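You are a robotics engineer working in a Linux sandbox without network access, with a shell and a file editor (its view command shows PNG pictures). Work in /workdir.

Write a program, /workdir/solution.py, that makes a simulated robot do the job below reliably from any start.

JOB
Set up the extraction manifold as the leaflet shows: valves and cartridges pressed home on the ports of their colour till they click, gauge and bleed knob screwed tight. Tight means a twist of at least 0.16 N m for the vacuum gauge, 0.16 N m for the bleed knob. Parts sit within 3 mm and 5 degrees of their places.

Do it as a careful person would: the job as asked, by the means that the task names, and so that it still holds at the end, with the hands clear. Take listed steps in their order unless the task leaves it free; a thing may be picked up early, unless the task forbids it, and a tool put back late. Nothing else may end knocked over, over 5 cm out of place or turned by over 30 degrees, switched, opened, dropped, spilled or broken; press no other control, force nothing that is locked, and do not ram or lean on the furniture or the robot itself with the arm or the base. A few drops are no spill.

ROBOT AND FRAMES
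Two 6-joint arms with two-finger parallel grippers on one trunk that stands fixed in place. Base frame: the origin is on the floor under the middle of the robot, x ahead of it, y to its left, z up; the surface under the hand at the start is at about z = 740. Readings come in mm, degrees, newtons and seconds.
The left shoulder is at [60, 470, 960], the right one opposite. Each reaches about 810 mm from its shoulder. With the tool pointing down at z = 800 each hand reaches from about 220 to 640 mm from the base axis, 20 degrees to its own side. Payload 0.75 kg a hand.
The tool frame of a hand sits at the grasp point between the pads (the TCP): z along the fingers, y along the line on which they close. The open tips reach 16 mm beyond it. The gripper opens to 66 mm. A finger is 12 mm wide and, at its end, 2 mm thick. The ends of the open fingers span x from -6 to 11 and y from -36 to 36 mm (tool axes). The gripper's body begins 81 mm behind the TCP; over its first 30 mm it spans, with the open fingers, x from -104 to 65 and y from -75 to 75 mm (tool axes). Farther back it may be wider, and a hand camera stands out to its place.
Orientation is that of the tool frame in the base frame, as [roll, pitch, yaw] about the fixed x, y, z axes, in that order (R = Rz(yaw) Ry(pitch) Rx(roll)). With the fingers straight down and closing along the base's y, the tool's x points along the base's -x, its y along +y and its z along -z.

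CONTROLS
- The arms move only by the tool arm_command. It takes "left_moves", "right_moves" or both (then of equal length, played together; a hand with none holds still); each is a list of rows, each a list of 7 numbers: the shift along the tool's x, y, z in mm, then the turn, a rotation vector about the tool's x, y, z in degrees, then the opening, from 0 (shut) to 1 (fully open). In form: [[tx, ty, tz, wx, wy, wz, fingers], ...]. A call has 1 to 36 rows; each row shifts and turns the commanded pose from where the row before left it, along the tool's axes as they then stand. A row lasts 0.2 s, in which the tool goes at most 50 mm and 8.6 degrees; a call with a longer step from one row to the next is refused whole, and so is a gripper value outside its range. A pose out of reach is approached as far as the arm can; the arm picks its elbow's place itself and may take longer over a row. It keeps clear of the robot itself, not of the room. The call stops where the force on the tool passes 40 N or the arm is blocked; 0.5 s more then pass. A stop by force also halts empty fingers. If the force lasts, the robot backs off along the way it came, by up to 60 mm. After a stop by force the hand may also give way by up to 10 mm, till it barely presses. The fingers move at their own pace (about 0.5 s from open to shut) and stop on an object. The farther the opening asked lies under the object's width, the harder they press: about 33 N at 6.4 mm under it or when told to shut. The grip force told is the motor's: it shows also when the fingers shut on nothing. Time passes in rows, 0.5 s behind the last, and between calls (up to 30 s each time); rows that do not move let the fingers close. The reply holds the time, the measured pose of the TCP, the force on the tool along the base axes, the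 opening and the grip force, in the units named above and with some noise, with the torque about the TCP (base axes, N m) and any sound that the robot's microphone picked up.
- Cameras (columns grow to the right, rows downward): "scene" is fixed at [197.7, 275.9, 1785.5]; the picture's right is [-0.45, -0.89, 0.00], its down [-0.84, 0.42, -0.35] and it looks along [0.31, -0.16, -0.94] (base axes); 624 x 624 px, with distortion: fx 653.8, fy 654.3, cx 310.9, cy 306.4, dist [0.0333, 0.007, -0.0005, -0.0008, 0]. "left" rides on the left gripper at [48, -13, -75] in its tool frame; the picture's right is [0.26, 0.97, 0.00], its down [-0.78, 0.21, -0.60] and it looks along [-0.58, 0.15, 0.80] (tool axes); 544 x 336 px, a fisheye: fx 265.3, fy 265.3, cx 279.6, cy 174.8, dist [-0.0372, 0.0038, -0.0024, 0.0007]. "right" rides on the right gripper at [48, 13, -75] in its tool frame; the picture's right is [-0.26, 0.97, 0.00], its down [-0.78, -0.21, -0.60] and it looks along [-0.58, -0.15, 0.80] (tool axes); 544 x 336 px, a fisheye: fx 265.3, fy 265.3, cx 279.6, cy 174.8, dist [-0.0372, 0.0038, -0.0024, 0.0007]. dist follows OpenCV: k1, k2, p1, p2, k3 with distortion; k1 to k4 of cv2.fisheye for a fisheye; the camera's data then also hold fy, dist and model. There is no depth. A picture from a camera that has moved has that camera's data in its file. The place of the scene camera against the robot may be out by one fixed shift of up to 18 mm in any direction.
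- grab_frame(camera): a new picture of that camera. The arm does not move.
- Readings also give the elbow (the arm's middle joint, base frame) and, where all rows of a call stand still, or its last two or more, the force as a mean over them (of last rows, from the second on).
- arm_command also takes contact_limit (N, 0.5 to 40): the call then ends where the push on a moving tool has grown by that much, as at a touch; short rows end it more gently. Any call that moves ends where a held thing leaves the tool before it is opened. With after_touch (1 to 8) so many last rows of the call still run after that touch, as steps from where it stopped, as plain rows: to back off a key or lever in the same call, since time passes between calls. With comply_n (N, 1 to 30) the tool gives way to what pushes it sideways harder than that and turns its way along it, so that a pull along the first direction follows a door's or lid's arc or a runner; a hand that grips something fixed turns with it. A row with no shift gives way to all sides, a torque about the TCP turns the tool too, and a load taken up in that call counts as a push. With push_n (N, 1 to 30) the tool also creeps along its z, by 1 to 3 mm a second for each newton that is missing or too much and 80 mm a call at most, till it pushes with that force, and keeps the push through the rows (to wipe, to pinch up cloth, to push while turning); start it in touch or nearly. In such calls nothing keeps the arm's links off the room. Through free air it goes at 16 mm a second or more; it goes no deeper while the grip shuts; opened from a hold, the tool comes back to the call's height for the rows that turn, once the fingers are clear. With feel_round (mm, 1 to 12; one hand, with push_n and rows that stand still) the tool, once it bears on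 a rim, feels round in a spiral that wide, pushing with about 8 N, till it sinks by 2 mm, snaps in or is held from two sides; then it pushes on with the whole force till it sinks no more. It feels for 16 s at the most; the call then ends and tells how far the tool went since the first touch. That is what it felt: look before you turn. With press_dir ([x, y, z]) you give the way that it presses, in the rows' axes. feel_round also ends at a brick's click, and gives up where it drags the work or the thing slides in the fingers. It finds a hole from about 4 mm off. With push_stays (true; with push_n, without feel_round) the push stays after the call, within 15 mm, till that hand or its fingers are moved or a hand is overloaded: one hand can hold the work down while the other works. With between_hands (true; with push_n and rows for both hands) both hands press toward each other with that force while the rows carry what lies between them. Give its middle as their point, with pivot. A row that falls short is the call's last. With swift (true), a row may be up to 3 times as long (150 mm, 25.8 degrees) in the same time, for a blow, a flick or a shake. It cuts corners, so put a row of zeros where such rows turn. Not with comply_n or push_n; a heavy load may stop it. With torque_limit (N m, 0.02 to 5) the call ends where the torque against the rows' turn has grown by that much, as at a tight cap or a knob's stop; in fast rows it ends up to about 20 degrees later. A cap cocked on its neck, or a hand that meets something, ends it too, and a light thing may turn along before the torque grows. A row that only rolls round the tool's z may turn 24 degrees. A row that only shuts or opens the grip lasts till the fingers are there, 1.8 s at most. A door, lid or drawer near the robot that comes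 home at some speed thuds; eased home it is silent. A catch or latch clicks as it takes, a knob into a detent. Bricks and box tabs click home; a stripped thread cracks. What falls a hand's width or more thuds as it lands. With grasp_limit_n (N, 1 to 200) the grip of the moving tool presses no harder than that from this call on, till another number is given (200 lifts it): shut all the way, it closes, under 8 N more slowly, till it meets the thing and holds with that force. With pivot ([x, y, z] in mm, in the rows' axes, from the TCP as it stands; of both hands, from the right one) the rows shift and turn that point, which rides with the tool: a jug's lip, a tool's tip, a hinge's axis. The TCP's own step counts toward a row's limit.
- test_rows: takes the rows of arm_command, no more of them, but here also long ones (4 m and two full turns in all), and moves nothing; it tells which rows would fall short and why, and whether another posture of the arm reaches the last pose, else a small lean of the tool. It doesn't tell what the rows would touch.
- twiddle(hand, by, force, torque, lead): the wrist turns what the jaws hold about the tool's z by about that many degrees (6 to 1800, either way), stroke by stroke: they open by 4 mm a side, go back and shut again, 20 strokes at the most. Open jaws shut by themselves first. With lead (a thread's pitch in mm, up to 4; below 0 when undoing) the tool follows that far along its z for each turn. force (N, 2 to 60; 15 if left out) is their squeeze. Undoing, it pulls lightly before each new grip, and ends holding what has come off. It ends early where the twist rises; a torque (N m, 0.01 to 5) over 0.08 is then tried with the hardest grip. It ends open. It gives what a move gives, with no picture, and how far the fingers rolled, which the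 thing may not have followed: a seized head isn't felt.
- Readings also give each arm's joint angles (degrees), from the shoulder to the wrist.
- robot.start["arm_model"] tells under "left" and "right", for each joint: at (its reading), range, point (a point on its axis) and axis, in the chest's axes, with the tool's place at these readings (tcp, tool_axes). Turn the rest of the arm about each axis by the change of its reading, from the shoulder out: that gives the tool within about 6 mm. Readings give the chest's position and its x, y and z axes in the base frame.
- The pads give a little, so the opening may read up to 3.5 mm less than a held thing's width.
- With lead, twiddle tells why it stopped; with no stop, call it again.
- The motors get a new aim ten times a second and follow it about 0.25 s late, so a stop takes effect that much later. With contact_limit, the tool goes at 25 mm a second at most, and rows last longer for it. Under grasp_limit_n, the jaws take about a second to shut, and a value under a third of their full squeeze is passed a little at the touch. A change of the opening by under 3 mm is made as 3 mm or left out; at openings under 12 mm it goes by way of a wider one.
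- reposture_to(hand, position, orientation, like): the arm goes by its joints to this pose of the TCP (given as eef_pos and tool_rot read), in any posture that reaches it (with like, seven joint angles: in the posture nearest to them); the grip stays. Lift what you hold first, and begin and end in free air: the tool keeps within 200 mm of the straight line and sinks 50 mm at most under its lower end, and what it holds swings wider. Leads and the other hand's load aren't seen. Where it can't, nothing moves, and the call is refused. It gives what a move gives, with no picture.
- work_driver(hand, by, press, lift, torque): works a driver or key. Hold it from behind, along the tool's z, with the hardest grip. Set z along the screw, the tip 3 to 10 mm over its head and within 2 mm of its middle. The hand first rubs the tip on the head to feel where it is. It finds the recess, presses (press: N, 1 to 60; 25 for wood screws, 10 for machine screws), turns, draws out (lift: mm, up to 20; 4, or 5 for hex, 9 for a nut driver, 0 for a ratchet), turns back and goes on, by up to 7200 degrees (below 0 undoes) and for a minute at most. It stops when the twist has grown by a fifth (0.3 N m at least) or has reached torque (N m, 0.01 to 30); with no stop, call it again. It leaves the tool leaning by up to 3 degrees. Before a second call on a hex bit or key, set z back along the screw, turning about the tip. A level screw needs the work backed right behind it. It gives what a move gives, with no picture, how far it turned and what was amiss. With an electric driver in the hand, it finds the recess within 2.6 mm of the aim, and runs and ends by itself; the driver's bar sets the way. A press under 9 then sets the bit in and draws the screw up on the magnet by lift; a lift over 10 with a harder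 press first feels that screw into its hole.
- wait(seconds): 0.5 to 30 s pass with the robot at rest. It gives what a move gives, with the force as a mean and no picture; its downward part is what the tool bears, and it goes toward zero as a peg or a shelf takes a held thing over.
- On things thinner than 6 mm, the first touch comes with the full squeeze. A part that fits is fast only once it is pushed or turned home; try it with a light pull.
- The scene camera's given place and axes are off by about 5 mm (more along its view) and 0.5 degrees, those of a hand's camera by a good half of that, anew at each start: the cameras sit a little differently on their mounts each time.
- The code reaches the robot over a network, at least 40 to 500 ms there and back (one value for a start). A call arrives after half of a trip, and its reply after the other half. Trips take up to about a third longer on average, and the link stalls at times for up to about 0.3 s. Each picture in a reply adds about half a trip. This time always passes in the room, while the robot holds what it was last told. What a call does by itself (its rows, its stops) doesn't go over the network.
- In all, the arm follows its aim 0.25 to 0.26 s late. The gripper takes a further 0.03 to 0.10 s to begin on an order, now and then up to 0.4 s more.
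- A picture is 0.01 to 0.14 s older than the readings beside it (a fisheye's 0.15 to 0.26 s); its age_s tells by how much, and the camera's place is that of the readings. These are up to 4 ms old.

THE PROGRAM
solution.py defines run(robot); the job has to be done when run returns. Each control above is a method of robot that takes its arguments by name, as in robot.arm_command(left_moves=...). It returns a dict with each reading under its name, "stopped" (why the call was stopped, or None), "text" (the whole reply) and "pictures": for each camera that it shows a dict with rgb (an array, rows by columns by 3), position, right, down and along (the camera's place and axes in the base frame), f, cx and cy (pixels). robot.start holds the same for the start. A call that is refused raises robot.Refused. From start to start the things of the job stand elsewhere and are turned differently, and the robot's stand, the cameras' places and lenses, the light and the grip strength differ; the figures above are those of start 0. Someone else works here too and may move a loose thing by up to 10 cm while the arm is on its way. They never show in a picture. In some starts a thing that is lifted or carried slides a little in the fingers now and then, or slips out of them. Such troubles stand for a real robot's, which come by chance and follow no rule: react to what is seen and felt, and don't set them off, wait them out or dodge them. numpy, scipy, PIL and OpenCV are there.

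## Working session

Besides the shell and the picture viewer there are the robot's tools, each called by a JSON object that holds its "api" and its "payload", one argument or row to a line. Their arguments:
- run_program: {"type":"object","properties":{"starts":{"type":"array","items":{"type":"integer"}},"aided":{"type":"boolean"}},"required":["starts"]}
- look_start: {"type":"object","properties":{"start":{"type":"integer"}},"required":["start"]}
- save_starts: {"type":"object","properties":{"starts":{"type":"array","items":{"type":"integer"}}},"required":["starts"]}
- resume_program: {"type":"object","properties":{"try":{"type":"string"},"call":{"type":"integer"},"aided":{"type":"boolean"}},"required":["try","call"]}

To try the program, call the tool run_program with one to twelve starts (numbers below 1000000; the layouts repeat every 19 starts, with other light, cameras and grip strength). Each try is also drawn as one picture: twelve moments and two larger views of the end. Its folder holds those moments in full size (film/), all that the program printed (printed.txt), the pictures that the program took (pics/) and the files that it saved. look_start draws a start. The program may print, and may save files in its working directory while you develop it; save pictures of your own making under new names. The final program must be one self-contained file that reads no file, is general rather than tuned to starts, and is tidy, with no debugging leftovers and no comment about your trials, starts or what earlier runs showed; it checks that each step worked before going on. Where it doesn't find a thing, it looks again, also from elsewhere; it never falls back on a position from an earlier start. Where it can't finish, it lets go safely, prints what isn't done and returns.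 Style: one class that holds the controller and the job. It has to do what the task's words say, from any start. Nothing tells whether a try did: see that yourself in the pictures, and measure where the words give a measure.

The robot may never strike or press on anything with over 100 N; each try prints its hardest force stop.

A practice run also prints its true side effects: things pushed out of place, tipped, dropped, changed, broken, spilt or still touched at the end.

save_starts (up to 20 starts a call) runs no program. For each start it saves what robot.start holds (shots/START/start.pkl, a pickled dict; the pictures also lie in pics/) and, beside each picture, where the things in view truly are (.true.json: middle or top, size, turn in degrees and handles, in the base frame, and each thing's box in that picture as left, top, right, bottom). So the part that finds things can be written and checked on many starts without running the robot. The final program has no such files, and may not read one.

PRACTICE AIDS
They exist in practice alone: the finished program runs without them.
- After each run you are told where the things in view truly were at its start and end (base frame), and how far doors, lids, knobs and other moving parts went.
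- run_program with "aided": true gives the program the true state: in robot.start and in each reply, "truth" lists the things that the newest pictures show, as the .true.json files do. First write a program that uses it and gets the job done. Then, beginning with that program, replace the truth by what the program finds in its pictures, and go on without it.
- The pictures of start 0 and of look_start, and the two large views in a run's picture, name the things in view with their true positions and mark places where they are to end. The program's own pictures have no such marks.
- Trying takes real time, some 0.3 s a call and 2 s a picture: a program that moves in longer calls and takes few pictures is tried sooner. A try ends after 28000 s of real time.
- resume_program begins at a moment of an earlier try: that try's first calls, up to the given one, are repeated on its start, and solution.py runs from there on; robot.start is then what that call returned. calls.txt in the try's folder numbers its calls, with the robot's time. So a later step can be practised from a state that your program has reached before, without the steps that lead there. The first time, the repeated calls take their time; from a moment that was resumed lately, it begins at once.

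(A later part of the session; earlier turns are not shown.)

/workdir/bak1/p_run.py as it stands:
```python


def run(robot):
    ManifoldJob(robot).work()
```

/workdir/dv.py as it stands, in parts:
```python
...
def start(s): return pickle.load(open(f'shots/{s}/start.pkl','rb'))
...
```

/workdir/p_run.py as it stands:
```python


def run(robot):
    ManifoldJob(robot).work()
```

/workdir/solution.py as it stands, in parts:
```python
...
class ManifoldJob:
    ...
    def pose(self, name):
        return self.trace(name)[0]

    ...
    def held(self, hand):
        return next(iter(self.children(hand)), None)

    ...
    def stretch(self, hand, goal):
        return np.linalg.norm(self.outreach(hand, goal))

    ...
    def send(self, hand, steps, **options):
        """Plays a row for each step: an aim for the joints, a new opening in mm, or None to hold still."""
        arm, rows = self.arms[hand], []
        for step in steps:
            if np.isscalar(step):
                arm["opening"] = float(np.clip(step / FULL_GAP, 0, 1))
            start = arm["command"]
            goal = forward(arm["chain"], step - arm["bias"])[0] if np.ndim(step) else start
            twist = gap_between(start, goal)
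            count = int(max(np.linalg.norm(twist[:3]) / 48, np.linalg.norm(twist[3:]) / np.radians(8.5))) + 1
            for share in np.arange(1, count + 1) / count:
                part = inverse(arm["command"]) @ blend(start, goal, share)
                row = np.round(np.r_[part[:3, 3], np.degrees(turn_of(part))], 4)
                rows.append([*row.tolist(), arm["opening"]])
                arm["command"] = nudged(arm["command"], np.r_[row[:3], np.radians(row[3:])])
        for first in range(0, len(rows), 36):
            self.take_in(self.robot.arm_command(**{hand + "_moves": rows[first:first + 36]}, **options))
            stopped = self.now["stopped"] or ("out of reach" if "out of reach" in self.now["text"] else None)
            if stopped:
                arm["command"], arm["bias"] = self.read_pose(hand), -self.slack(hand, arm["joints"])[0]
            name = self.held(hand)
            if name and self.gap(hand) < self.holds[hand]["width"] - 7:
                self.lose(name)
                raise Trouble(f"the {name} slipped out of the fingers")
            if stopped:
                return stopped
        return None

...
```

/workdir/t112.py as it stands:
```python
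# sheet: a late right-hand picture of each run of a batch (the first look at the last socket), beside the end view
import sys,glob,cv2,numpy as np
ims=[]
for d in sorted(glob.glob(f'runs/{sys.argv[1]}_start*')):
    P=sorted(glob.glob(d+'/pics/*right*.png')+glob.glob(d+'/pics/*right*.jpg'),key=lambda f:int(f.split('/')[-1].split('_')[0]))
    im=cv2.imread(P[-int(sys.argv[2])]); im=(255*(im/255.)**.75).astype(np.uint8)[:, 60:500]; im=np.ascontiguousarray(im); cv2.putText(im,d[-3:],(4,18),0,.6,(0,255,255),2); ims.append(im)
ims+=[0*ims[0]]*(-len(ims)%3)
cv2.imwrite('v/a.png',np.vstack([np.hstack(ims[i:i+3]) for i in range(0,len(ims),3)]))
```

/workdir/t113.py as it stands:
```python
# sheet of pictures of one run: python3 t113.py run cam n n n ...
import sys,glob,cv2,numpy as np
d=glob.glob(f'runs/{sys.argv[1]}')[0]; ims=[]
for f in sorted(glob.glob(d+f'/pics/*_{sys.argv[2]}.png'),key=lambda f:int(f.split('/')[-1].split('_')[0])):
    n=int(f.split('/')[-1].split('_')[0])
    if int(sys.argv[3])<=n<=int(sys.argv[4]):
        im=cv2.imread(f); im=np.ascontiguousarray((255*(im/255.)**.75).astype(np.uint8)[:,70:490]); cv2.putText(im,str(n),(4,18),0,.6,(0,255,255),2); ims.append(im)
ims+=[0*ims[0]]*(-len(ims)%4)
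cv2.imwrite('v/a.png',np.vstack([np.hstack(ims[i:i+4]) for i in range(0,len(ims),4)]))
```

View /workdir/v/a.png

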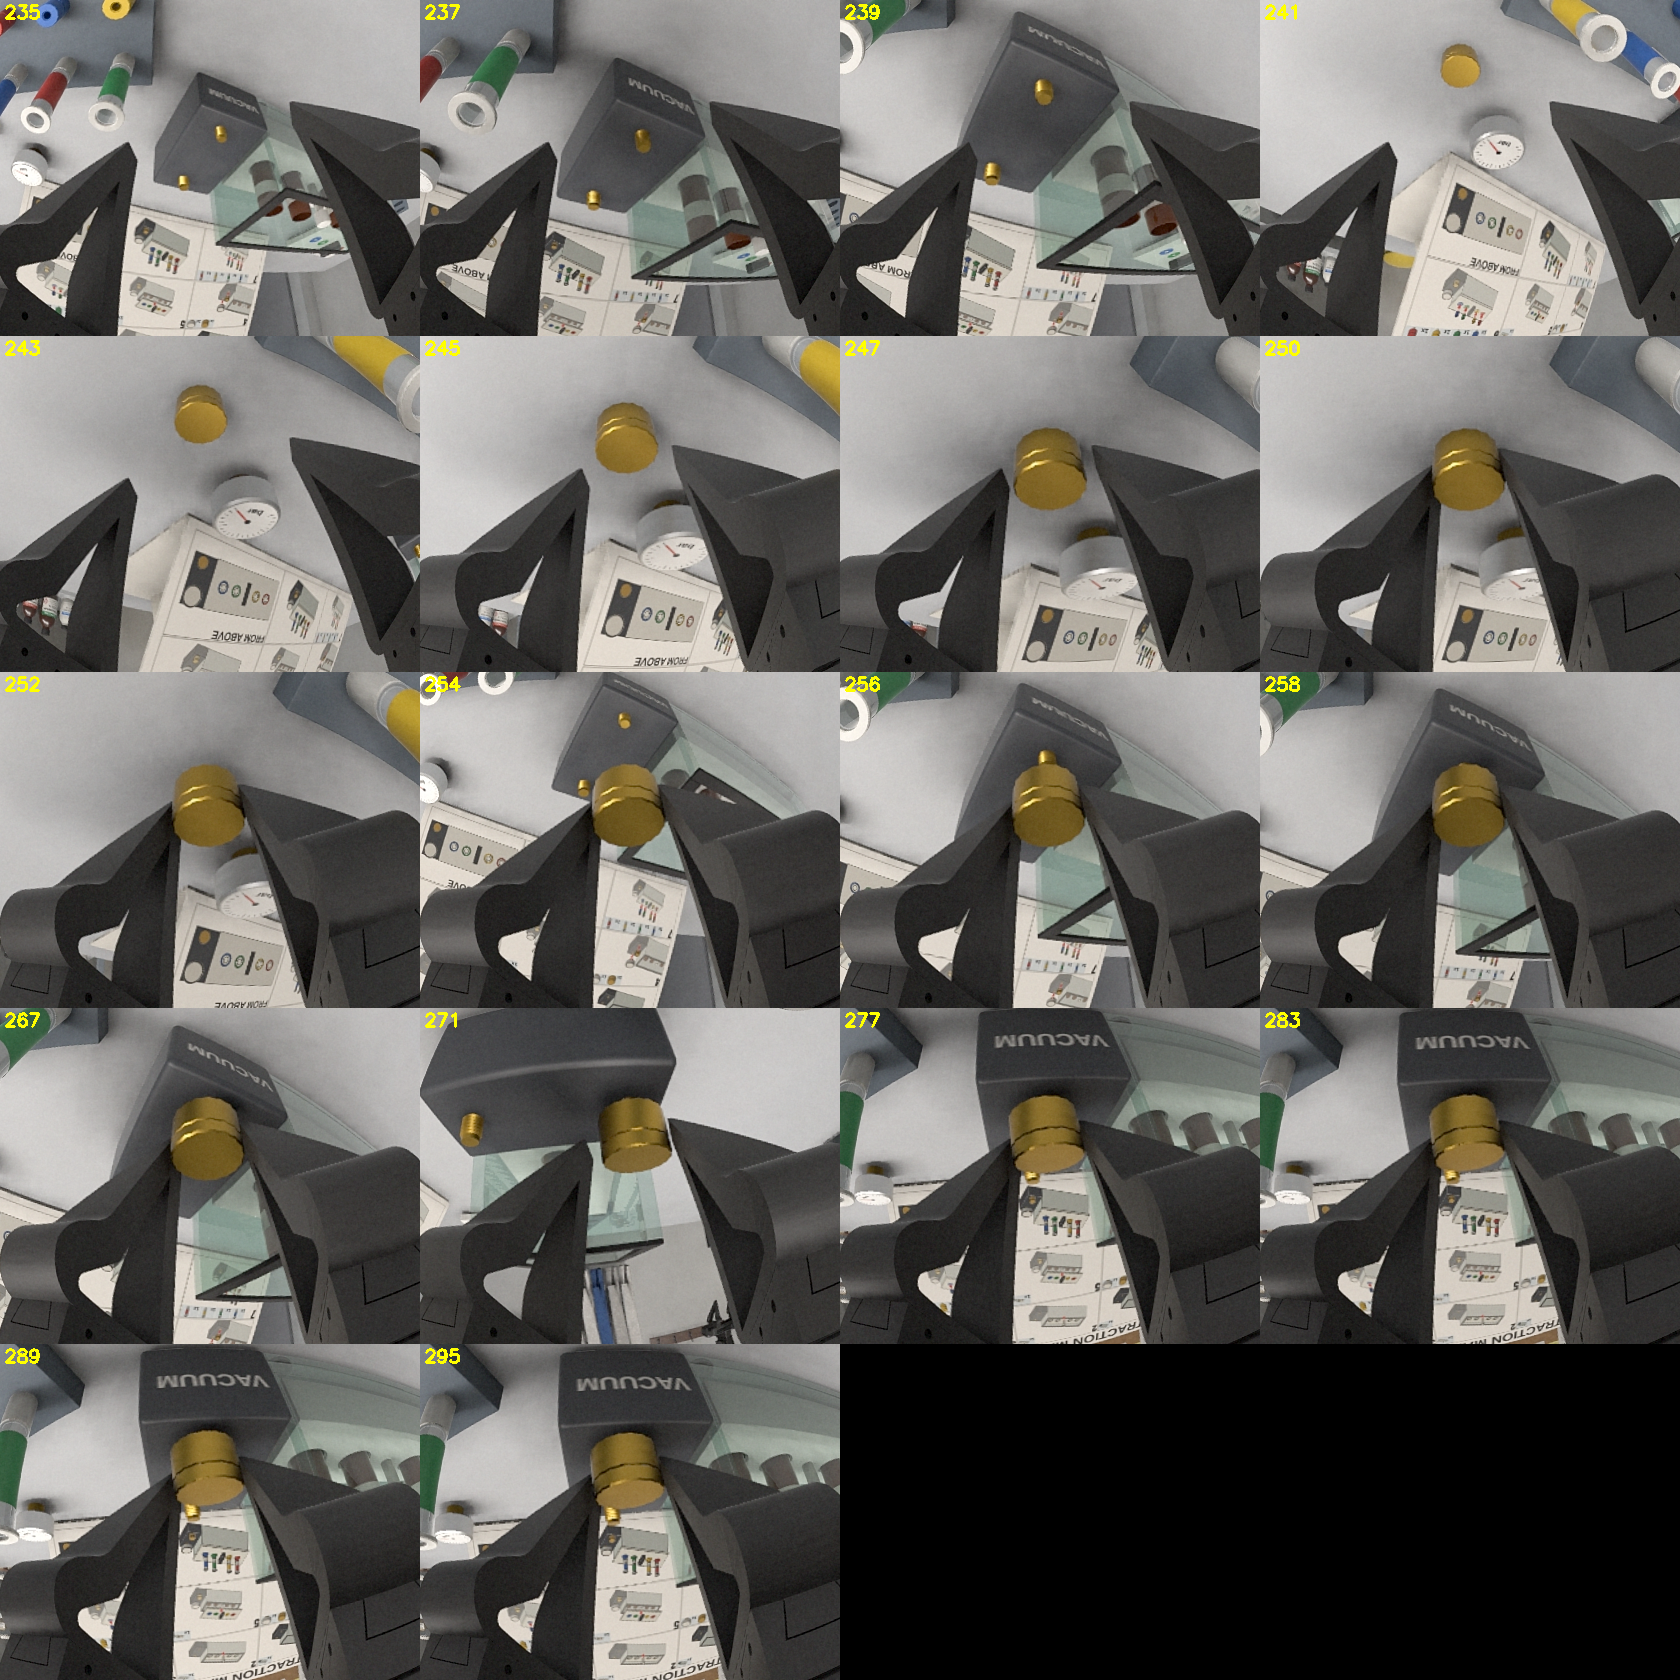

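```bash
cd /workdir && python3 t113.py 051_start317 right 301 347; python3 - <<'E'
import json,glob,numpy as np
for f in sorted(glob.glob('/workdir/runs/051_start317/pics/*_right.json'),key=lambda f:int(f.split('/')[-1].split('_')[0])):
    n=int(f.split('/')[-1].split('_')[0])
    if 265<=n<=412:
        j=json.load(open(f)); print(n,j['position'],j['along'])
E
```

```text
267 [448.4, -110.3, 875.9] [0.6488, 0.426, -0.6306]
271 [521.8, -156.8, 850.9] [-0.2215, 0.9089, -0.3535]
277 [420.9, -90.8, 848.5] [0.9362, 0.1811, -0.3011]
283 [419.3, -91.8, 847.6] [0.9378, 0.1871, -0.2924]
289 [418.2, -91.5, 848.1] [0.9376, 0.1812, -0.2969]
295 [418.7, -91.7, 845.9] [0.936, 0.1849, -0.2995]
301 [418.9, -92.0, 845.3] [0.9357, 0.1877, -0.2985]
307 [418.6, -91.7, 844.0] [0.9355, 0.1871, -0.2997]
313 [416.6, -92.0, 843.1] [0.9344, 0.1915, -0.3005]
319 [415.2, -90.6, 841.2] [0.9348, 0.1967, -0.2956]
320 [415.2, -90.6, 841.2] [0.9349, 0.1963, -0.2957]
323 [408.7, -87.3, 896.6] [0.9334, 0.1883, -0.3054]
328 [390.8, -104.8, 924.3] [0.8668, 0.241, -0.4366]
331 [509.8, -150.6, 855.7] [-0.2752, 0.8305, -0.4844]
337 [411.2, -97.6, 852.0] [0.8659, 0.2337, -0.4422]
344 [377.8, -110.2, 952.0] [0.8699, 0.2208, -0.4411]
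347 [439.3, -172.7, 936.1] [0.6916, 0.4931, -0.5279]
349 [464.8, -148.6, 895.3] [0.693, 0.4935, -0.5255]
351 [491.2, -124.3, 896.4] [0.6965, 0.4862, -0.5278]
353 [552.1, -258.3, 915.4] [0.8262, 0.2221, -0.5177]
355 [570.8, -251.5, 872.5] [0.8265, 0.2208, -0.5178]
357 [575.9, -249.5, 845.1] [0.8222, 0.2267, -0.5222]
359 [575.9, -248.7, 820.5] [0.821, 0.2304, -0.5224]
364 [575.1, -249.5, 818.8] [0.8226, 0.2289, -0.5205]
366 [574.8, -249.9, 834.9] [0.8209, 0.228, -0.5237]
368 [482.2, -130.6, 957.4] [0.6881, 0.4716, -0.5515]
370 [490.5, -123.5, 892.4] [0.6925, 0.488, -0.5314]
372 [490.6, -123.8, 884.8] [0.697, 0.487, -0.5265]
375 [490.1, -124.3, 874.3] [0.6912, 0.4856, -0.5353]
380 [538.2, -165.2, 859.8] [0.1035, 0.9292, -0.3547]
385 [470.1, -112.7, 855.9] [0.8806, 0.344, -0.3261]
391 [469.9, -112.9, 855.4] [0.8798, 0.3492, -0.3226]
396 [471.0, -112.5, 855.1] [0.8797, 0.3488, -0.3233]
402 [470.2, -112.8, 853.5] [0.8803, 0.3471, -0.3235]
410 [433.5, -138.2, 951.8] [0.8841, 0.3368, -0.3238]
```

View /workdir/v/a.png

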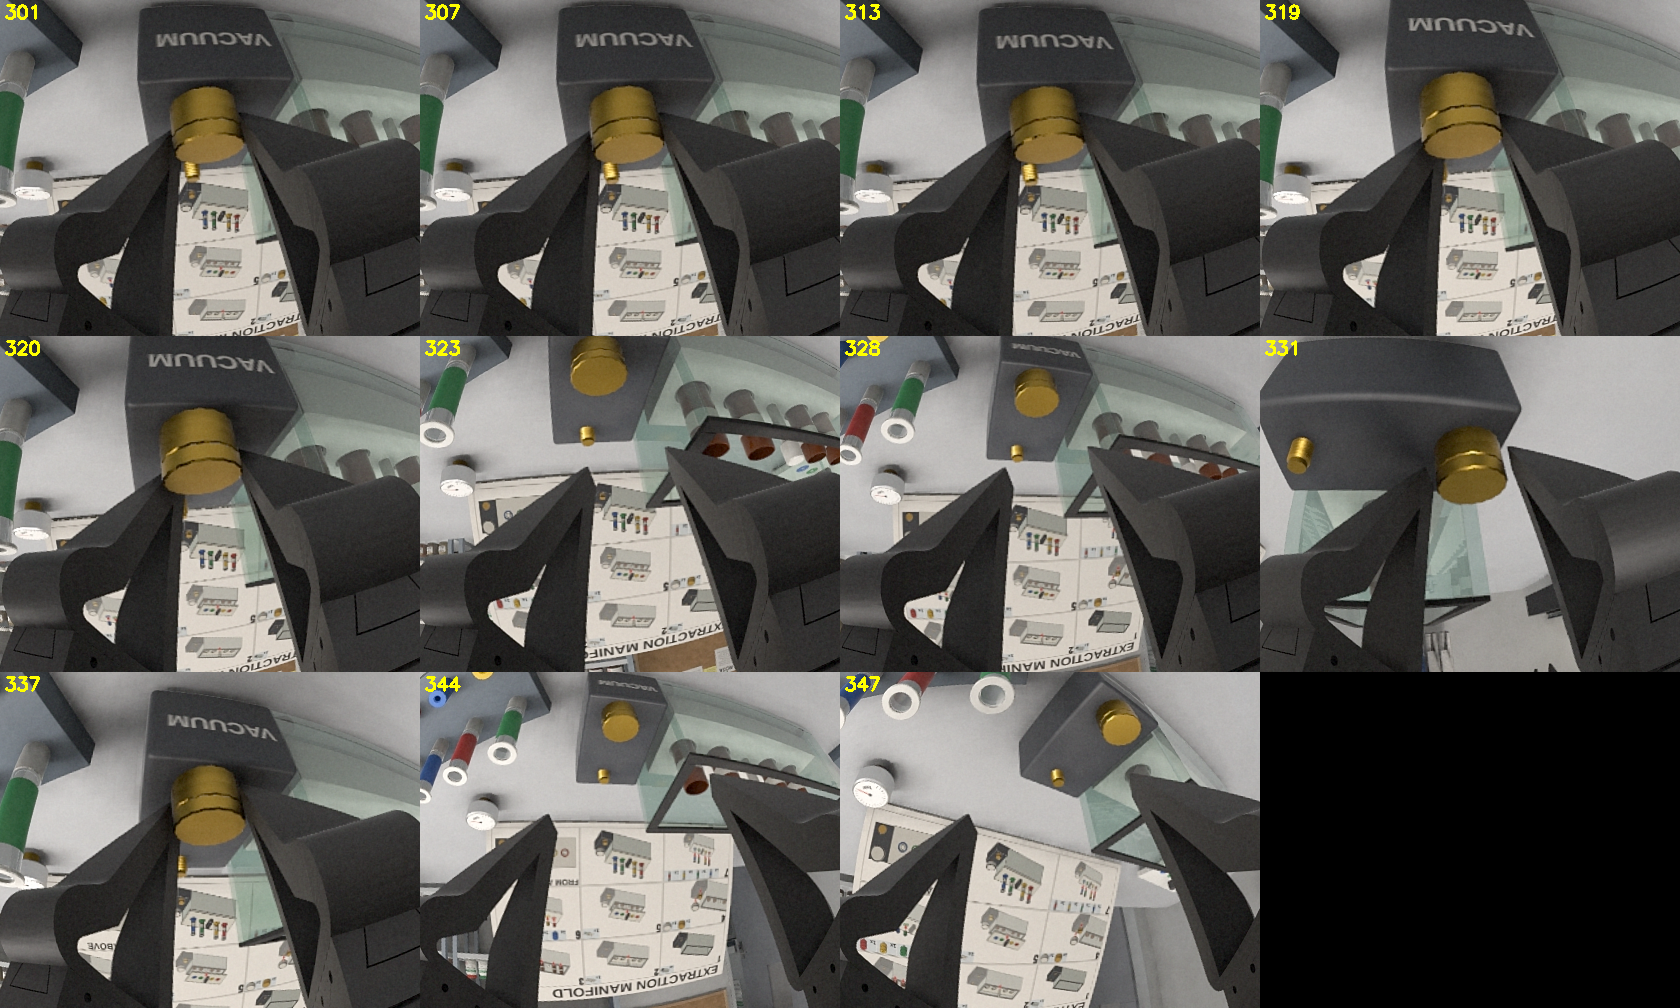

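```bash
cd /workdir && python3 - <<'E'
import cv2,numpy as np
out=[]
for s in (317,318):
    im=cv2.imread(f'runs/051_start{s}/film.png')
    out.append(cv2.resize(im[690:820,240:380],None,fx=5.5,fy=5.5,interpolation=cv2.INTER_CUBIC))
cv2.imwrite('v/a.png',np.hstack(out))
E
ls shots | head -3; cat shots/$(ls shots | head -1)/pics/*scene*.true.json | python3 -c "
import sys,json
j=json.load(sys.stdin)
print(type(j), (list(j.keys()) if isinstance(j,dict) else len(j)))
for t in (j if isinstance(j,list) else j.get('things',j.get('truth',[]))): print(t)
" | cut -c1-260 | head -40
```

```text
0
1
10
<class 'dict'> ['time_s', 'things']
{'name': 'vial rack', 'centre': [391.0, 325.0, 781.0], 'size': [196.0, 76.0, 82.0], 'yaw': -103.0, 'tilt': 0, 'foot_top_z': [740.0, 822.0], 'box': [163, 412, 300, 495]}
{'name': 'amber vial', 'centre': [555.0, 358.0, 782.0], 'size': [22.0, 22.0, 72.0], 'yaw': -115.0, 'tilt': 0, 'foot_top_z': [746.0, 818.0], 'box': [155, 352, 179, 377]}
{'name': 'amber vial', 'centre': [536.0, 317.0, 782.0], 'size': [22.0, 22.0, 72.0], 'yaw': -115.0, 'tilt': 0, 'foot_top_z': [746.0, 818.0], 'box': [186, 352, 207, 376]}
{'name': 'amber vial', 'centre': [517.0, 275.0, 782.0], 'size': [22.0, 22.0, 72.0], 'yaw': -115.0, 'tilt': 0, 'foot_top_z': [746.0, 818.0], 'box': [216, 350, 236, 375]}
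{'name': 'amber vial', 'centre': [497.0, 233.0, 782.0], 'size': [22.0, 22.0, 72.0], 'yaw': -115.0, 'tilt': 0, 'foot_top_z': [746.0, 818.0], 'box': [246, 349, 264, 374]}
{'name': 'manifold lid', 'centre': [739.0, 365.0, 760.0], 'size': [222.0, 102.0, 40.0], 'yaw': -97.0, 'tilt': 0, 'foot_top_z': [740.0, 780.0], 'box': [54, 232, 198, 327]}
{'name': 'flow valve', 'centre': [463.0, -269.0, 764.0], 'size': [17.0, 17.0, 31.0], 'yaw': -110.0, 'tilt': 0, 'foot_top_z': [749.0, 780.0], 'box': [527, 243, 542, 258]}
{'name': 'flow valve', 'centre': [495.0, -183.0, 764.0], 'size': [17.0, 17.0, 31.0], 'yaw': -110.0, 'tilt': 0, 'foot_top_z': [749.0, 780.0], 'box': [474, 250, 487, 264]}
{'name': 'flow valve', 'centre': [447.0, -312.0, 764.0], 'size': [17.0, 17.0, 31.0], 'yaw': -110.0, 'tilt': 0, 'foot_top_z': [749.0, 780.0], 'box': [554, 240, 569, 255]}
{'name': 'flow valve', 'centre': [479.0, -226.0, 764.0], 'size': [17.0, 17.0, 31.0], 'yaw': -110.0, 'tilt': 0, 'foot_top_z': [749.0, 780.0], 'box': [501, 247, 514, 261]}
{'name': 'extraction cartridge', 'centre': [526.0, -243.0, 786.0], 'size': [21.0, 21.0, 75.0], 'yaw': -110.0, 'tilt': 0, 'foot_top_z': [749.0, 824.0], 'box': [495, 206, 516, 234]}
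{'name': 'extraction cartridge', 'centre': [494.0, -329.0, 787.0], 'size': [21.0, 21.0, 75.0], 'yaw': -110.0, 'tilt': 0, 'foot_top_z': [749.0, 824.0], 'box': [548, 199, 572, 229]}
{'name': 'extraction cartridge', 'centre': [542.0, -200.0, 786.0], 'size': [21.0, 21.0, 75.0], 'yaw': -110.0, 'tilt': 0, 'foot_top_z': [749.0, 824.0], 'box': [468, 209, 489, 238]}
{'name': 'extraction cartridge', 'centre': [510.0, -286.0, 787.0], 'size': [21.0, 21.0, 75.0], 'yaw': -110.0, 'tilt': 0, 'foot_top_z': [749.0, 824.0], 'box': [521, 203, 545, 231]}
{'name': 'vacuum gauge', 'centre': [613.0, -227.0, 757.0], 'size': [44.0, 44.0, 33.0], 'yaw': -79.0, 'tilt': 0, 'foot_top_z': [740.0, 773.0], 'box': [452, 179, 479, 207]}
{'name': 'bleed knob', 'centre': [661.0, -311.0, 750.0], 'size': [26.0, 26.0, 19.0], 'yaw': -106.0, 'tilt': 0, 'foot_top_z': [740.0, 759.0], 'box': [481, 149, 498, 166]}
```

View /workdir/v/a.png

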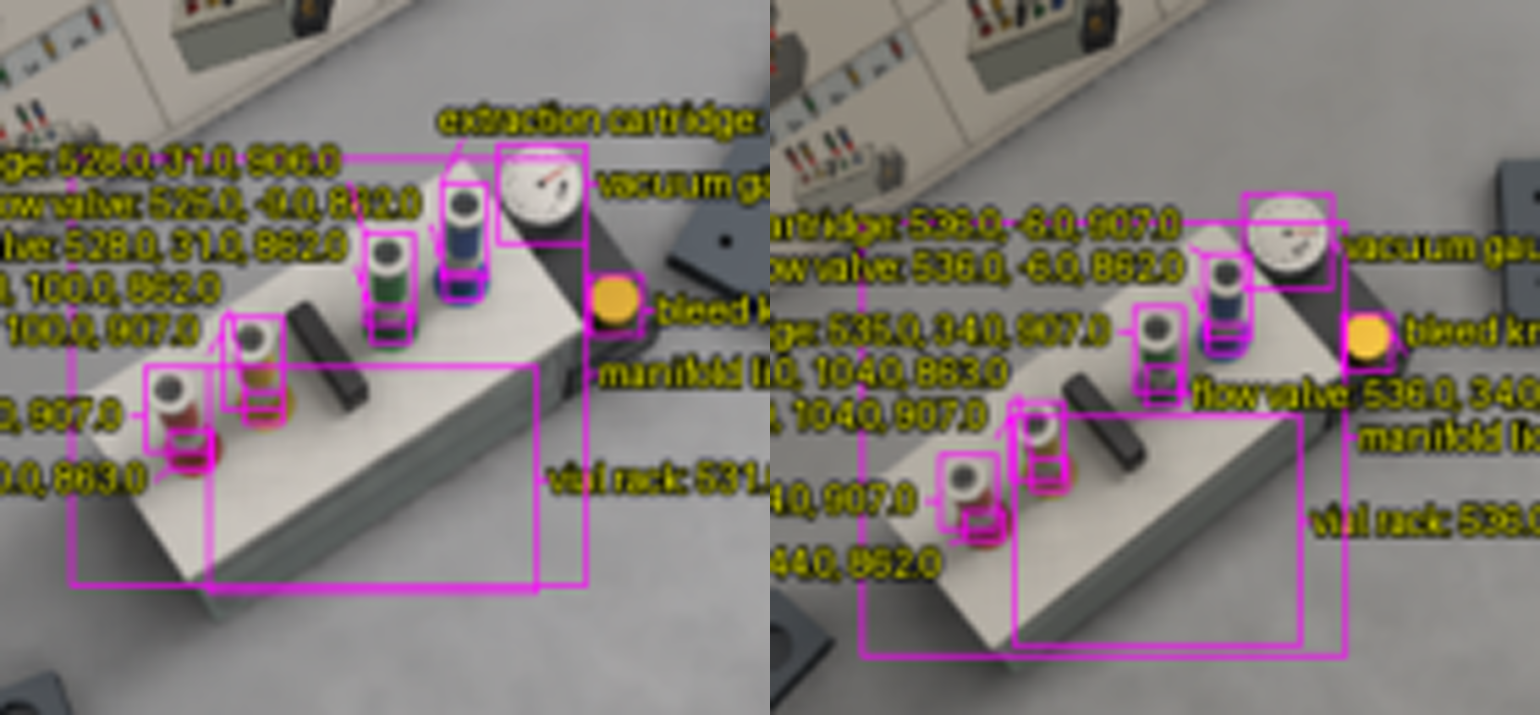

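```bash
cd /workdir && python3 - <<'E'
import numpy as np
# true end places of 317 against the lid's own frame
lid=np.array([531,66.]); yaw=np.radians(-94)
R=np.array([[np.cos(yaw),-np.sin(yaw)],[np.sin(yaw),np.cos(yaw)]])
for n,p in dict(red=(536,140),yellow=(533,100),green=(528,31),blue=(525,-9),gauge=(551,-80),knob=(486,-76),rack=(531,66)).items():
    print(n,np.round(R.T@(np.array(p)-lid),1))
E
grep -n -E "^(PORTS|STUDS|SQUEEZE|TIGHT|REACH|EASY_REACH|STRONG_REACH)" solution.py
cat > t114.py <<'E'
# the calls of a run between pictures, as durations, with the camera's place after them
import sys,glob,json,re
d=glob.glob(f'runs/{sys.argv[1]}')[0]; a,b=int(sys.argv[2]),int(sys.argv[3])
P=sorted(glob.glob(d+'/pics/*.json'),key=lambda f:int(f.split('/')[-1].split('_')[0]))
C=[l.split() for l in open(d+'/calls.txt')]
G=[c for c in C if c[3]=='grab_frame']
P=[p for p in P if int(p.split('/')[-1].split('_')[0])>0]
k=0;t=0;run=[]
for c in C:
    if c[3]=='grab_frame':
        j=json.load(open(P[k])); nm=P[k].split('/')[-1][:-5]; k+=1
        if a<=int(c[0])<=b: print(c[0],run,nm,[round(v) for v in j['position']])
        run=[]
    else: run.append(round(float(c[1])-t,1))
    t=float(c[1])
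print(len(G),len(P))
E
python3 t114.py 051_start316 1 3; ls runs/051_start316/film runs/050_start302/film
```

```text
red [-74.2  -0.2]
yellow [-34.1  -0.4]
green [35.1 -0.6]
blue [75.2 -0.8]
gauge [144.2  30.1]
knob [144.8 -35. ]
rack [0. 0.]
576:PORTS = {"red": -75.0, "yellow": -35.0, "green": 35.0, "blue": 75.0}
582:STUDS = {"knob": (143.5, -33.3, 3.55), "gauge": (143.5, 33.0, 4.4)}
791:REACH, EASY_REACH, STRONG_REACH = 586.0, 552.0, 535.0  # from shoulder to wrist
795:TIGHT = 0.16  # N m
796:SQUEEZE = {"knob": 200, "gauge": 25}  # grips at which the pads slip at about twice that twist
261 261
runs/050_start302/film:
00_0s.png
01_69s.png
02_133s.png
03_224s.png
04_356s.png
05_549s.png
06_782s.png
07_1027s.png
08_1264s.png
09_1558s.png
10_1921s.png
11_2310s.png

runs/051_start316/film:
00_0s.png
01_83s.png
02_141s.png
03_203s.png
04_328s.png
05_510s.png
06_809s.png
07_1066s.png
08_1315s.png
09_1543s.png
10_1898s.png
11_2234s.png
```

```bash
cd /workdir && python3 t112.py 051 1 && echo ok
```

```text
ok
```

View /workdir/v/a.png

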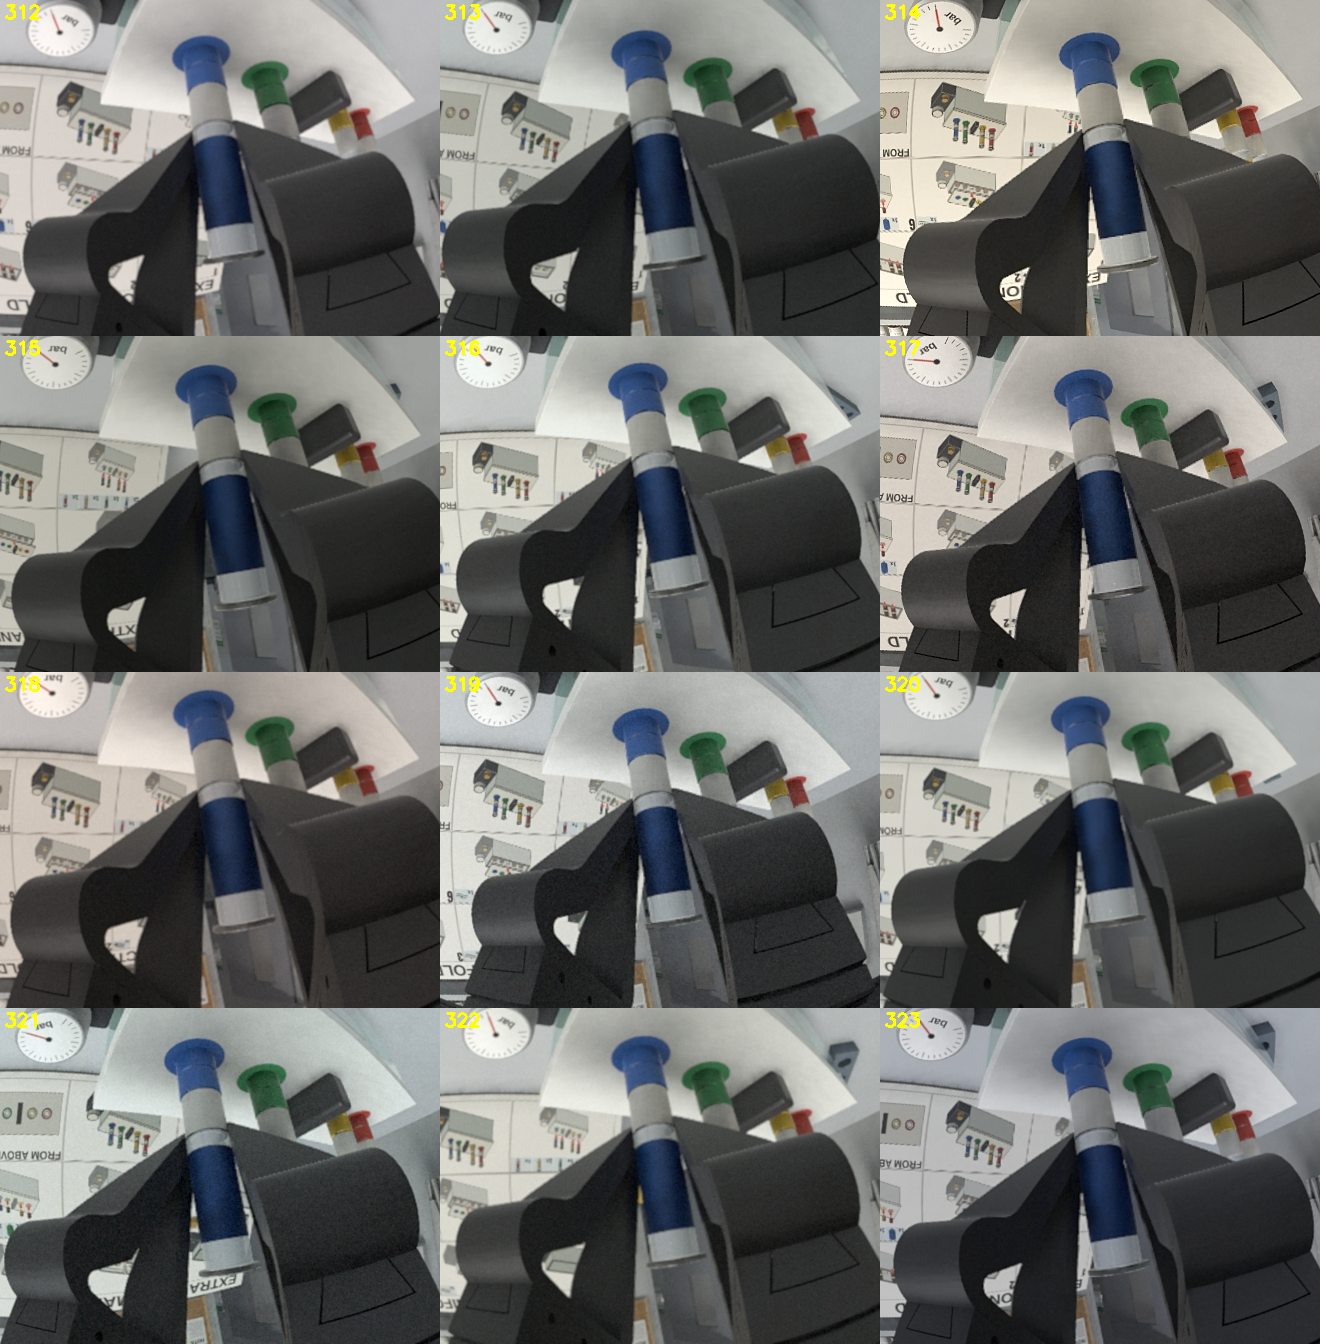

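```bash
cd /workdir && python3 - <<'E'
import numpy as np
# true end places of batch 051: rack, lid, 4 valves, 4 cartridges, gauge, knob (x, y)
D={312:"537 68 536 69 536 144 536 104 537 34 537 -6 536 144 536 104 536 33 536 -7 568 -74 502 -75",
313:"536 70 536 69 536 144 536 104 536 34 537 -6 536 144 536 104 536 34 536 -6 569 -74 503 -75",
314:"539 71 538 70 536 145 537 105 538 35 539 -5 536 145 537 105 538 35 538 -5 572 -73 506 -74",
315:"533 72 534 69 534 144 534 104 534 34 533 -6 534 144 534 104 534 34 534 -5 566 -74 500 -74",
316:"535 69 534 70 535 145 534 105 534 35 534 -5 535 146 534 105 534 36 534 -5 565 -74 499 -74",
317:"531 66 531 66 536 140 533 100 528 31 525 -9 536 141 533 100 528 31 525 -9 551 -80 486 -76",
318:"536 68 535 69 535 144 535 104 536 34 536 -6 535 144 535 104 535 34 536 -6 568 -74 502 -74",
319:"534 70 536 71 536 146 536 106 536 36 535 -4 536 146 536 106 535 35 535 -5 566 -74 500 -74",
320:"537 68 536 68 536 143 536 103 536 33 537 -7 536 144 536 103 536 34 537 -7 568 -74 502 -75",
321:"539 71 538 72 538 147 538 107 538 37 538 -3 538 147 538 107 538 37 537 -3 571 -72 505 -73",
322:"537 68 536 70 536 145 536 105 536 35 536 -5 536 145 536 105 536 35 536 -5 567 -74 501 -74",
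323:"535 68 535 71 535 146 535 106 534 36 534 -4 535 146 535 106 534 35 535 -4 566 -75 500 -74"}
N=np.array([[0,0],[0,0],*[[0,y] for y in (75,35,-35,-75)]*2,[33,-144],[-33,-144]],float)
for s,t in D.items():
    P=np.array(t.split(),float).reshape(-1,2); a,b=N-N.mean(0),P-P.mean(0)
    th=np.arctan2((a[:,0]*b[:,1]-a[:,1]*b[:,0]).sum(),(a*b).sum()); R=np.array([[np.cos(th),-np.sin(th)],[np.sin(th),np.cos(th)]])
    e=np.linalg.norm(b-a@R.T,axis=1)
    print(s,'turn %.1f'%np.degrees(th),'rack %.1f lid %.1f plugs %.1f gauge/knob %.1f'%(e[0],e[1],e[2:10].max(),e[10:].max()))
E
python3 - <<'E'
import glob,json,difflib,numpy as np
def legs(d):
    P=sorted(glob.glob(d+'/pics/*.json'),key=lambda f:int(f.split('/')[-1].split('_')[0])); P=[p for p in P if int(p.split('/')[-1].split('_')[0])>0]
    out=[];k=0;t=0;run=[]
    for c in (l.split() for l in open(d+'/calls.txt')):
        if c[3]=='grab_frame':
            j=json.load(open(P[k])); out.append((int(c[0]),run,P[k].split('/')[-1][:-5],[round(v) for v in j['position']])); k+=1; run=[]
        else: run.append(round(float(c[1])-t,1))
        t=float(c[1])
    return out
for r in ('051_start316','050_start302'):
    L=legs('/workdir/runs/'+r); print(r)
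    i=max(k for k,l in enumerate(L) if 'left' in l[2] and l[3][0]>620 and l[3][1]>280)
    for l in L[i-3:i+5]: print('  ',l)
E
```

```text
312 turn -0.2 rack 1.2 lid 0.2 plugs 1.1 gauge/knob 1.5
313 turn 0.1 rack 0.8 lid 0.2 plugs 0.9 gauge/knob 0.8
314 turn 0.7 rack 1.7 lid 0.5 plugs 0.6 gauge/knob 0.5
315 turn -0.2 rack 2.6 lid 0.6 plugs 0.7 gauge/knob 0.7
316 turn -0.6 rack 1.4 lid 0.2 plugs 0.9 gauge/knob 0.8
317 turn -4.5 rack 0.6 lid 0.6 plugs 0.7 gauge/knob 1.2
318 turn 0.1 rack 1.3 lid 0.3 plugs 0.7 gauge/knob 1.1
319 turn -0.7 rack 1.5 lid 0.8 plugs 1.1 gauge/knob 1.2
320 turn -0.1 rack 1.0 lid 0.4 plugs 1.1 gauge/knob 1.9
321 turn -0.0 rack 1.3 lid 0.2 plugs 1.0 gauge/knob 0.9
322 turn -0.5 rack 2.1 lid 0.2 plugs 0.7 gauge/knob 0.9
323 turn -0.5 rack 2.4 lid 0.7 plugs 1.2 gauge/knob 1.2
051_start316
   (376, [3.2], '425_left', [612, 331, 862])
   (378, [3.1], '427_left', [624, 333, 833])
   (380, [2.8], '429_left', [621, 334, 810])
   (383, [2.1, 1.2], '432_left', [623, 333, 812])
   (386, [3.0, 2.5], '435_left', [612, 335, 826])
   (389, [8.5, 5.7], '438_left', [429, 56, 993])
   (391, [3.7], '440_left', [448, 56, 932])
   (393, [3.1], '442_left', [449, 55, 922])
050_start302
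   (386, [3.1], '436_left', [655, 336, 817])
   (388, [3.1], '438_left', [655, 336, 792])
   (393, [2.0, 1.9, 1.5, 1.3], '443_left', [655, 338, 793])
   (396, [3.2, 2.5], '446_left', [638, 341, 811])
   (399, [8.5, 5.9], '449_left', [415, 65, 971])
   (401, [3.8], '451_left', [445, 65, 911])
   (403, [3.0], '453_left', [445, 66, 902])
   (410, [1.9, 1.5, 1.7, 1.5, 1.8, 2.0], '461_left', [444, 66, 888])
```

```bash
cd /workdir && cat xall.py | head -60; sed -n 1,60p build.py; grep -h -i -E "stop" runs/04[5-8]*/printed.txt | cut -c1-200 | head -40
```

```text
def job(j):
    if not STATE: j.survey(); j.k=0; j.mark('surveyed')
    for text,*action in j.steps()[j.k:globals().get('LAST',99)]:
        if not j.attempt(*action): print('Trouble: GAVE UP'); break
        j.k+=1; j.mark(text)
    j.leave(); print('UNSURE',j.unsure)
    j.snap('scene')
def run(robot): guarded(robot,job,STATE)
import sys,re
parts=['p_geom','p_cam','p_fit','p_hand','p_things','p_core','p_move','p_job']
src=''.join(open(p+'.py').read() for p in parts)
open('lib.py','w').write(src)
def piece(p):
    if p=='final': return open('p_run.py').read()
    if p.endswith('.txt'): return f'\nSTATE="{open(p).read()}"\n'
    return open(p).read()
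if 'final' in sys.argv: src=re.sub(r'(?m)^.*# DEV\n','',src)
if len(sys.argv)>1: open('solution.py','w').write(src+('' if 'final' in sys.argv else '\nSTATE=None\n'+open('d_dev.py').read())+''.join(piece(p) for p in sys.argv[1:]))
   [84] t=205.2 stopped=stopped in row 9 (left hand): the arm was blocked; the commanded pose is now the measured one []
   [97] t=257.4 stopped=stopped in row 8 (left hand): the force on the tool passed its limit at 40 N (the readings are from after the stop); the commanded pose is now the measured one []
   [79] t=199.5 stopped=stopped in row 8 (left hand): the force on the tool passed its limit at 40 N (the readings are from after the stop); the commanded pose is now the measured one []
   [468] t=1205.8 stopped=None ['heard: snap']
   [553] t=1379.6 stopped=None ['heard: snap']
   [600] t=1467.8 stopped=None ['heard: snap']
   [638] t=1534.9 stopped=None ['heard: snap']
   [714] t=1686.1 stopped=None ['heard: snap']
   [797] t=1861.1 stopped=None ['heard: snap']
   [839] t=1944.4 stopped=None ['heard: snap']
   [880] t=2018.7 stopped=None ['heard: snap']
   [311] t=764.2 stopped=stopped in row 6 (right hand): the held thing left the tool; the commanded pose is now the measured one []
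   [479] t=1074.4 stopped=None ['heard: snap']
   [563] t=1225.1 stopped=None ['heard: snap']
   [605] t=1297.8 stopped=None ['heard: snap']
   [639] t=1350.5 stopped=None ['heard: snap']
   [755] t=1537.2 stopped=None ['heard: snap']
   [855] t=1726.2 stopped=None ['heard: snap']
   [902] t=1808.4 stopped=None ['heard: snap']
   [945] t=1875.9 stopped=None ['heard: snap']
   [465] t=1104.9 stopped=None ['heard: snap']
   [550] t=1267.7 stopped=None ['heard: snap']
   [596] t=1347.0 stopped=None ['heard: snap']
   [637] t=1410.9 stopped=None ['heard: snap']
   [731] t=1583.4 stopped=None ['heard: snap']
   [822] t=1771.3 stopped=None ['heard: snap']
   [867] t=1855.1 stopped=None ['heard: snap']
   [906] t=1920.1 stopped=None ['heard: snap']
   [227] t=446.5 stopped=stopped in row 6 (right hand): the held thing left the tool; the commanded pose is now the measured one []
   [474] t=1239.5 stopped=None ['heard: snap']
   [550] t=1411.4 stopped=None ['heard: snap']
   [590] t=1493.4 stopped=None ['heard: snap']
   [625] t=1561.3 stopped=None ['heard: snap']
   [708] t=1735.7 stopped=None ['heard: snap']
   [794] t=1926.6 stopped=None ['heard: snap']
   [836] t=2017.5 stopped=None ['heard: snap']
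   [884] t=2107.0 stopped=None ['heard: snap']
   [464] t=1129.0 stopped=None ['heard: snap']
   [539] t=1282.3 stopped=None ['heard: snap']
   [579] t=1361.7 stopped=None ['heard: snap']
```

```bash
cd /workdir && python3 - <<'E'
import glob,json,numpy as np
def legs(d):
    P=sorted(glob.glob(d+'/pics/*.json'),key=lambda f:int(f.split('/')[-1].split('_')[0])); P=[p for p in P if int(p.split('/')[-1].split('_')[0])>0]
    out=[];k=0;t=0;run=[]
    for c in (l.split() for l in open(d+'/calls.txt')):
        if c[3]=='grab_frame':
            j=json.load(open(P[k])); out.append((int(c[0]),run,P[k].split('/')[-1][:-5],[round(v) for v in j['position']])); k+=1; run=[]
        else: run.append(round(float(c[1])-t,1))
        t=float(c[1])
    return out
for r in ('051_start316','050_start302'):
    L=legs('/workdir/runs/'+r); print(r)
    for l in L:
        if len(l[1])>=6 and l[0]>420 and np.median(l[1])>1.55 and min(l[1])>1.2: print('  ',l[0],' '.join(map(str,l[1])),l[2])
    print(' far legs')
    for a,b in zip(L,L[1:]):
        if a[2].split('_')[1]==b[2].split('_')[1] and np.linalg.norm(np.subtract(a[3],b[3]))>110 and len(b[1])>1: print('  ',b[0],b[1],b[2],a[3],b[3])
E
```

```text
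051_start316
   483 2.4 1.8 1.9 1.8 1.8 1.9 1.8 2.0 536_left
   579 2.3 1.3 3.7 2.6 5.6 4.3 9.8 2.0 635_right
   621 1.9 1.4 1.6 1.8 1.3 3.7 2.8 8.0 678_right
   688 1.9 1.4 1.4 1.4 1.5 1.9 1.8 1.9 746_right
   728 1.9 1.4 1.5 1.4 1.4 1.8 1.9 1.9 1.9 787_left
   735 2.4 1.9 1.9 1.8 1.8 1.9 794_left
   769 2.0 1.4 1.7 1.5 1.4 1.9 1.8 829_right
   812 1.9 1.4 1.6 1.6 1.4 1.4 2.0 1.8 1.9 873_left
   854 1.8 1.5 1.4 1.5 1.7 1.9 1.9 1.9 916_right
   895 2.1 1.4 1.4 1.4 1.5 1.8 1.8 1.9 958_right
   902 2.2 1.8 2.0 1.9 1.8 1.8 965_right
 far legs
   251 [2.2, 5.6, 4.4] 288_right [417, -93, 852] [516, -150, 864]
   256 [6.0, 8.6, 8.1, 8.5] 294_right [516, -150, 864] [423, -83, 863]
   363 [5.5, 4.7, 5.1, 1.2, 3.5, 2.8] 411_right [481, -104, 852] [434, -133, 952]
   389 [8.5, 5.7] 438_left [612, 335, 826] [429, 56, 993]
   621 [1.9, 1.4, 1.6, 1.8, 1.3, 3.7, 2.8, 8.0] 678_right [458, -17, 903] [235, -190, 908]
   659 [2.3, 1.2, 3.8, 2.6, 7.4] 716_right [462, -53, 919] [238, -262, 945]
   693 [2.2, 1.2, 3.7, 2.9] 751_right [460, -57, 942] [420, -96, 1041]
   774 [2.2, 1.2, 3.7, 2.8] 834_right [458, -57, 936] [412, -100, 1036]
   865 [2.2, 1.2, 3.7, 2.8, 7.3] 927_right [456, -17, 925] [236, -231, 945]
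050_start302
   487 1.9 1.5 1.5 1.5 1.5 1.4 1.9 1.9 1.9 1.9 540_left
   496 2.4 1.8 1.9 1.9 1.9 1.8 1.9 1.8 550_left
   505 1.9 1.9 1.3 3.7 2.9 5.3 4.3 9.5 559_right
   564 1.8 1.6 1.6 1.7 1.6 1.4 1.9 620_left
   576 2.3 1.3 3.7 2.9 4.8 4.3 8.2 632_right
   590 2.1 1.7 1.6 1.6 1.4 1.6 1.3 646_right
   611 2.2 1.9 1.9 1.9 1.9 1.9 668_right
   676 2.0 1.5 1.5 1.5 1.9 1.9 734_right
   758 1.9 1.4 1.5 1.5 1.9 1.9 1.8 1.9 818_right
   807 2.4 1.9 1.8 1.9 2.0 1.9 868_left
   815 2.3 1.3 3.8 3.1 5.0 4.3 10.9 877_right
   844 1.9 1.5 1.5 1.5 2.0 1.9 1.9 1.8 906_right
   853 2.4 1.9 1.9 1.8 1.9 1.9 1.9 1.8 915_right
   887 2.0 1.5 1.5 1.5 1.9 1.9 2.0 1.8 950_right
   895 2.3 1.9 1.9 1.9 1.9 1.9 1.8 958_right
 far legs
   259 [2.3, 4.8, 4.3] 297_right [423, -96, 844] [515, -155, 868]
   371 [6.3, 5.8, 5.8, 4.9, 1.3, 3.3, 3.1] 420_right [489, -110, 850] [441, -137, 947]
   399 [8.5, 5.9] 449_left [638, 341, 811] [415, 65, 971]
   415 [2.5, 1.3, 3.4, 3.1] 466_left [444, 66, 888] [370, 64, 987]
   452 [2.3, 1.7, 3.6, 2.7] 504_right [466, -62, 904] [426, -104, 1003]
   530 [2.3, 1.7, 3.7, 3.7] 585_right [466, -61, 908] [424, -98, 1007]
   617 [2.3, 1.3, 3.7, 2.8, 7.4] 674_right [467, -25, 895] [253, -208, 900]
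   649 [2.3, 1.3, 3.7, 2.9, 7.6] 707_right [467, -61, 904] [302, -418, 942]
   681 [2.2, 1.3, 3.6, 3.7] 740_right [469, -60, 940] [430, -97, 1037]
   763 [2.3, 1.3, 3.7, 2.9] 823_right [468, -62, 934] [426, -107, 1033]
   859 [2.3, 1.7, 3.7, 3.7, 7.7] 921_right [467, -25, 921] [322, -386, 944]
```

```bash
cd /workdir && python3 - <<'E'
s=open('final_1.py').read()
old='''            if stopped:
                arm["command"], arm["bias"]'''
new='''            if stopped:
                import traceback
                print("STOP", self.now["time"], hand, [f.name for f in traceback.extract_stack()[-6:-1]], self.held(hand), stopped, self.now[hand + "_eef_pos"], self.now[hand + "_contact_force"], "stretch", round(self.stretch(hand, self.pose(hand))), "of", len(rows), "rows")
                arm["command"], arm["bias"]'''
assert s.count(old)==1
open('solution.py','w').write(s.replace(old,new))
E
python3 -m py_compile solution.py && grep -n '"time"' final_1.py | head -3
```

```text
(no output)
```

```bash
cd /workdir && python3 - <<'E'
import pickle
s=pickle.load(open('shots/0/start.pkl','rb')); print([k for k in s])
E
sed -n '/def take_in/,/^$/p' solution.py
```

```text
['stopped', 'text', 'time', 'left_eef_pos', 'left_tool_rot', 'left_contact_force', 'left_wrist_torque', 'left_finger_gap', 'left_grasp_force', 'left_joint angles', 'left_elbow', 'right_eef_pos', 'right_tool_rot', 'right_contact_force', 'right_wrist_torque', 'right_finger_gap', 'right_grasp_force', 'right_joint angles', 'right_elbow', 'chest position', 'chest axes', 'pictures', 'arm_model']
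    def take_in(self, reply):
        self.now = reply
        self.clicks += "heard: snap" in reply.get("text", "")
        for hand, arm in self.arms.items():
            joints = np.radians(reply[hand + "_joint angles"])[arm["chain"]["real"]]
            arm["joints"] = backward(arm["chain"], self.read_pose(hand), joints)
```

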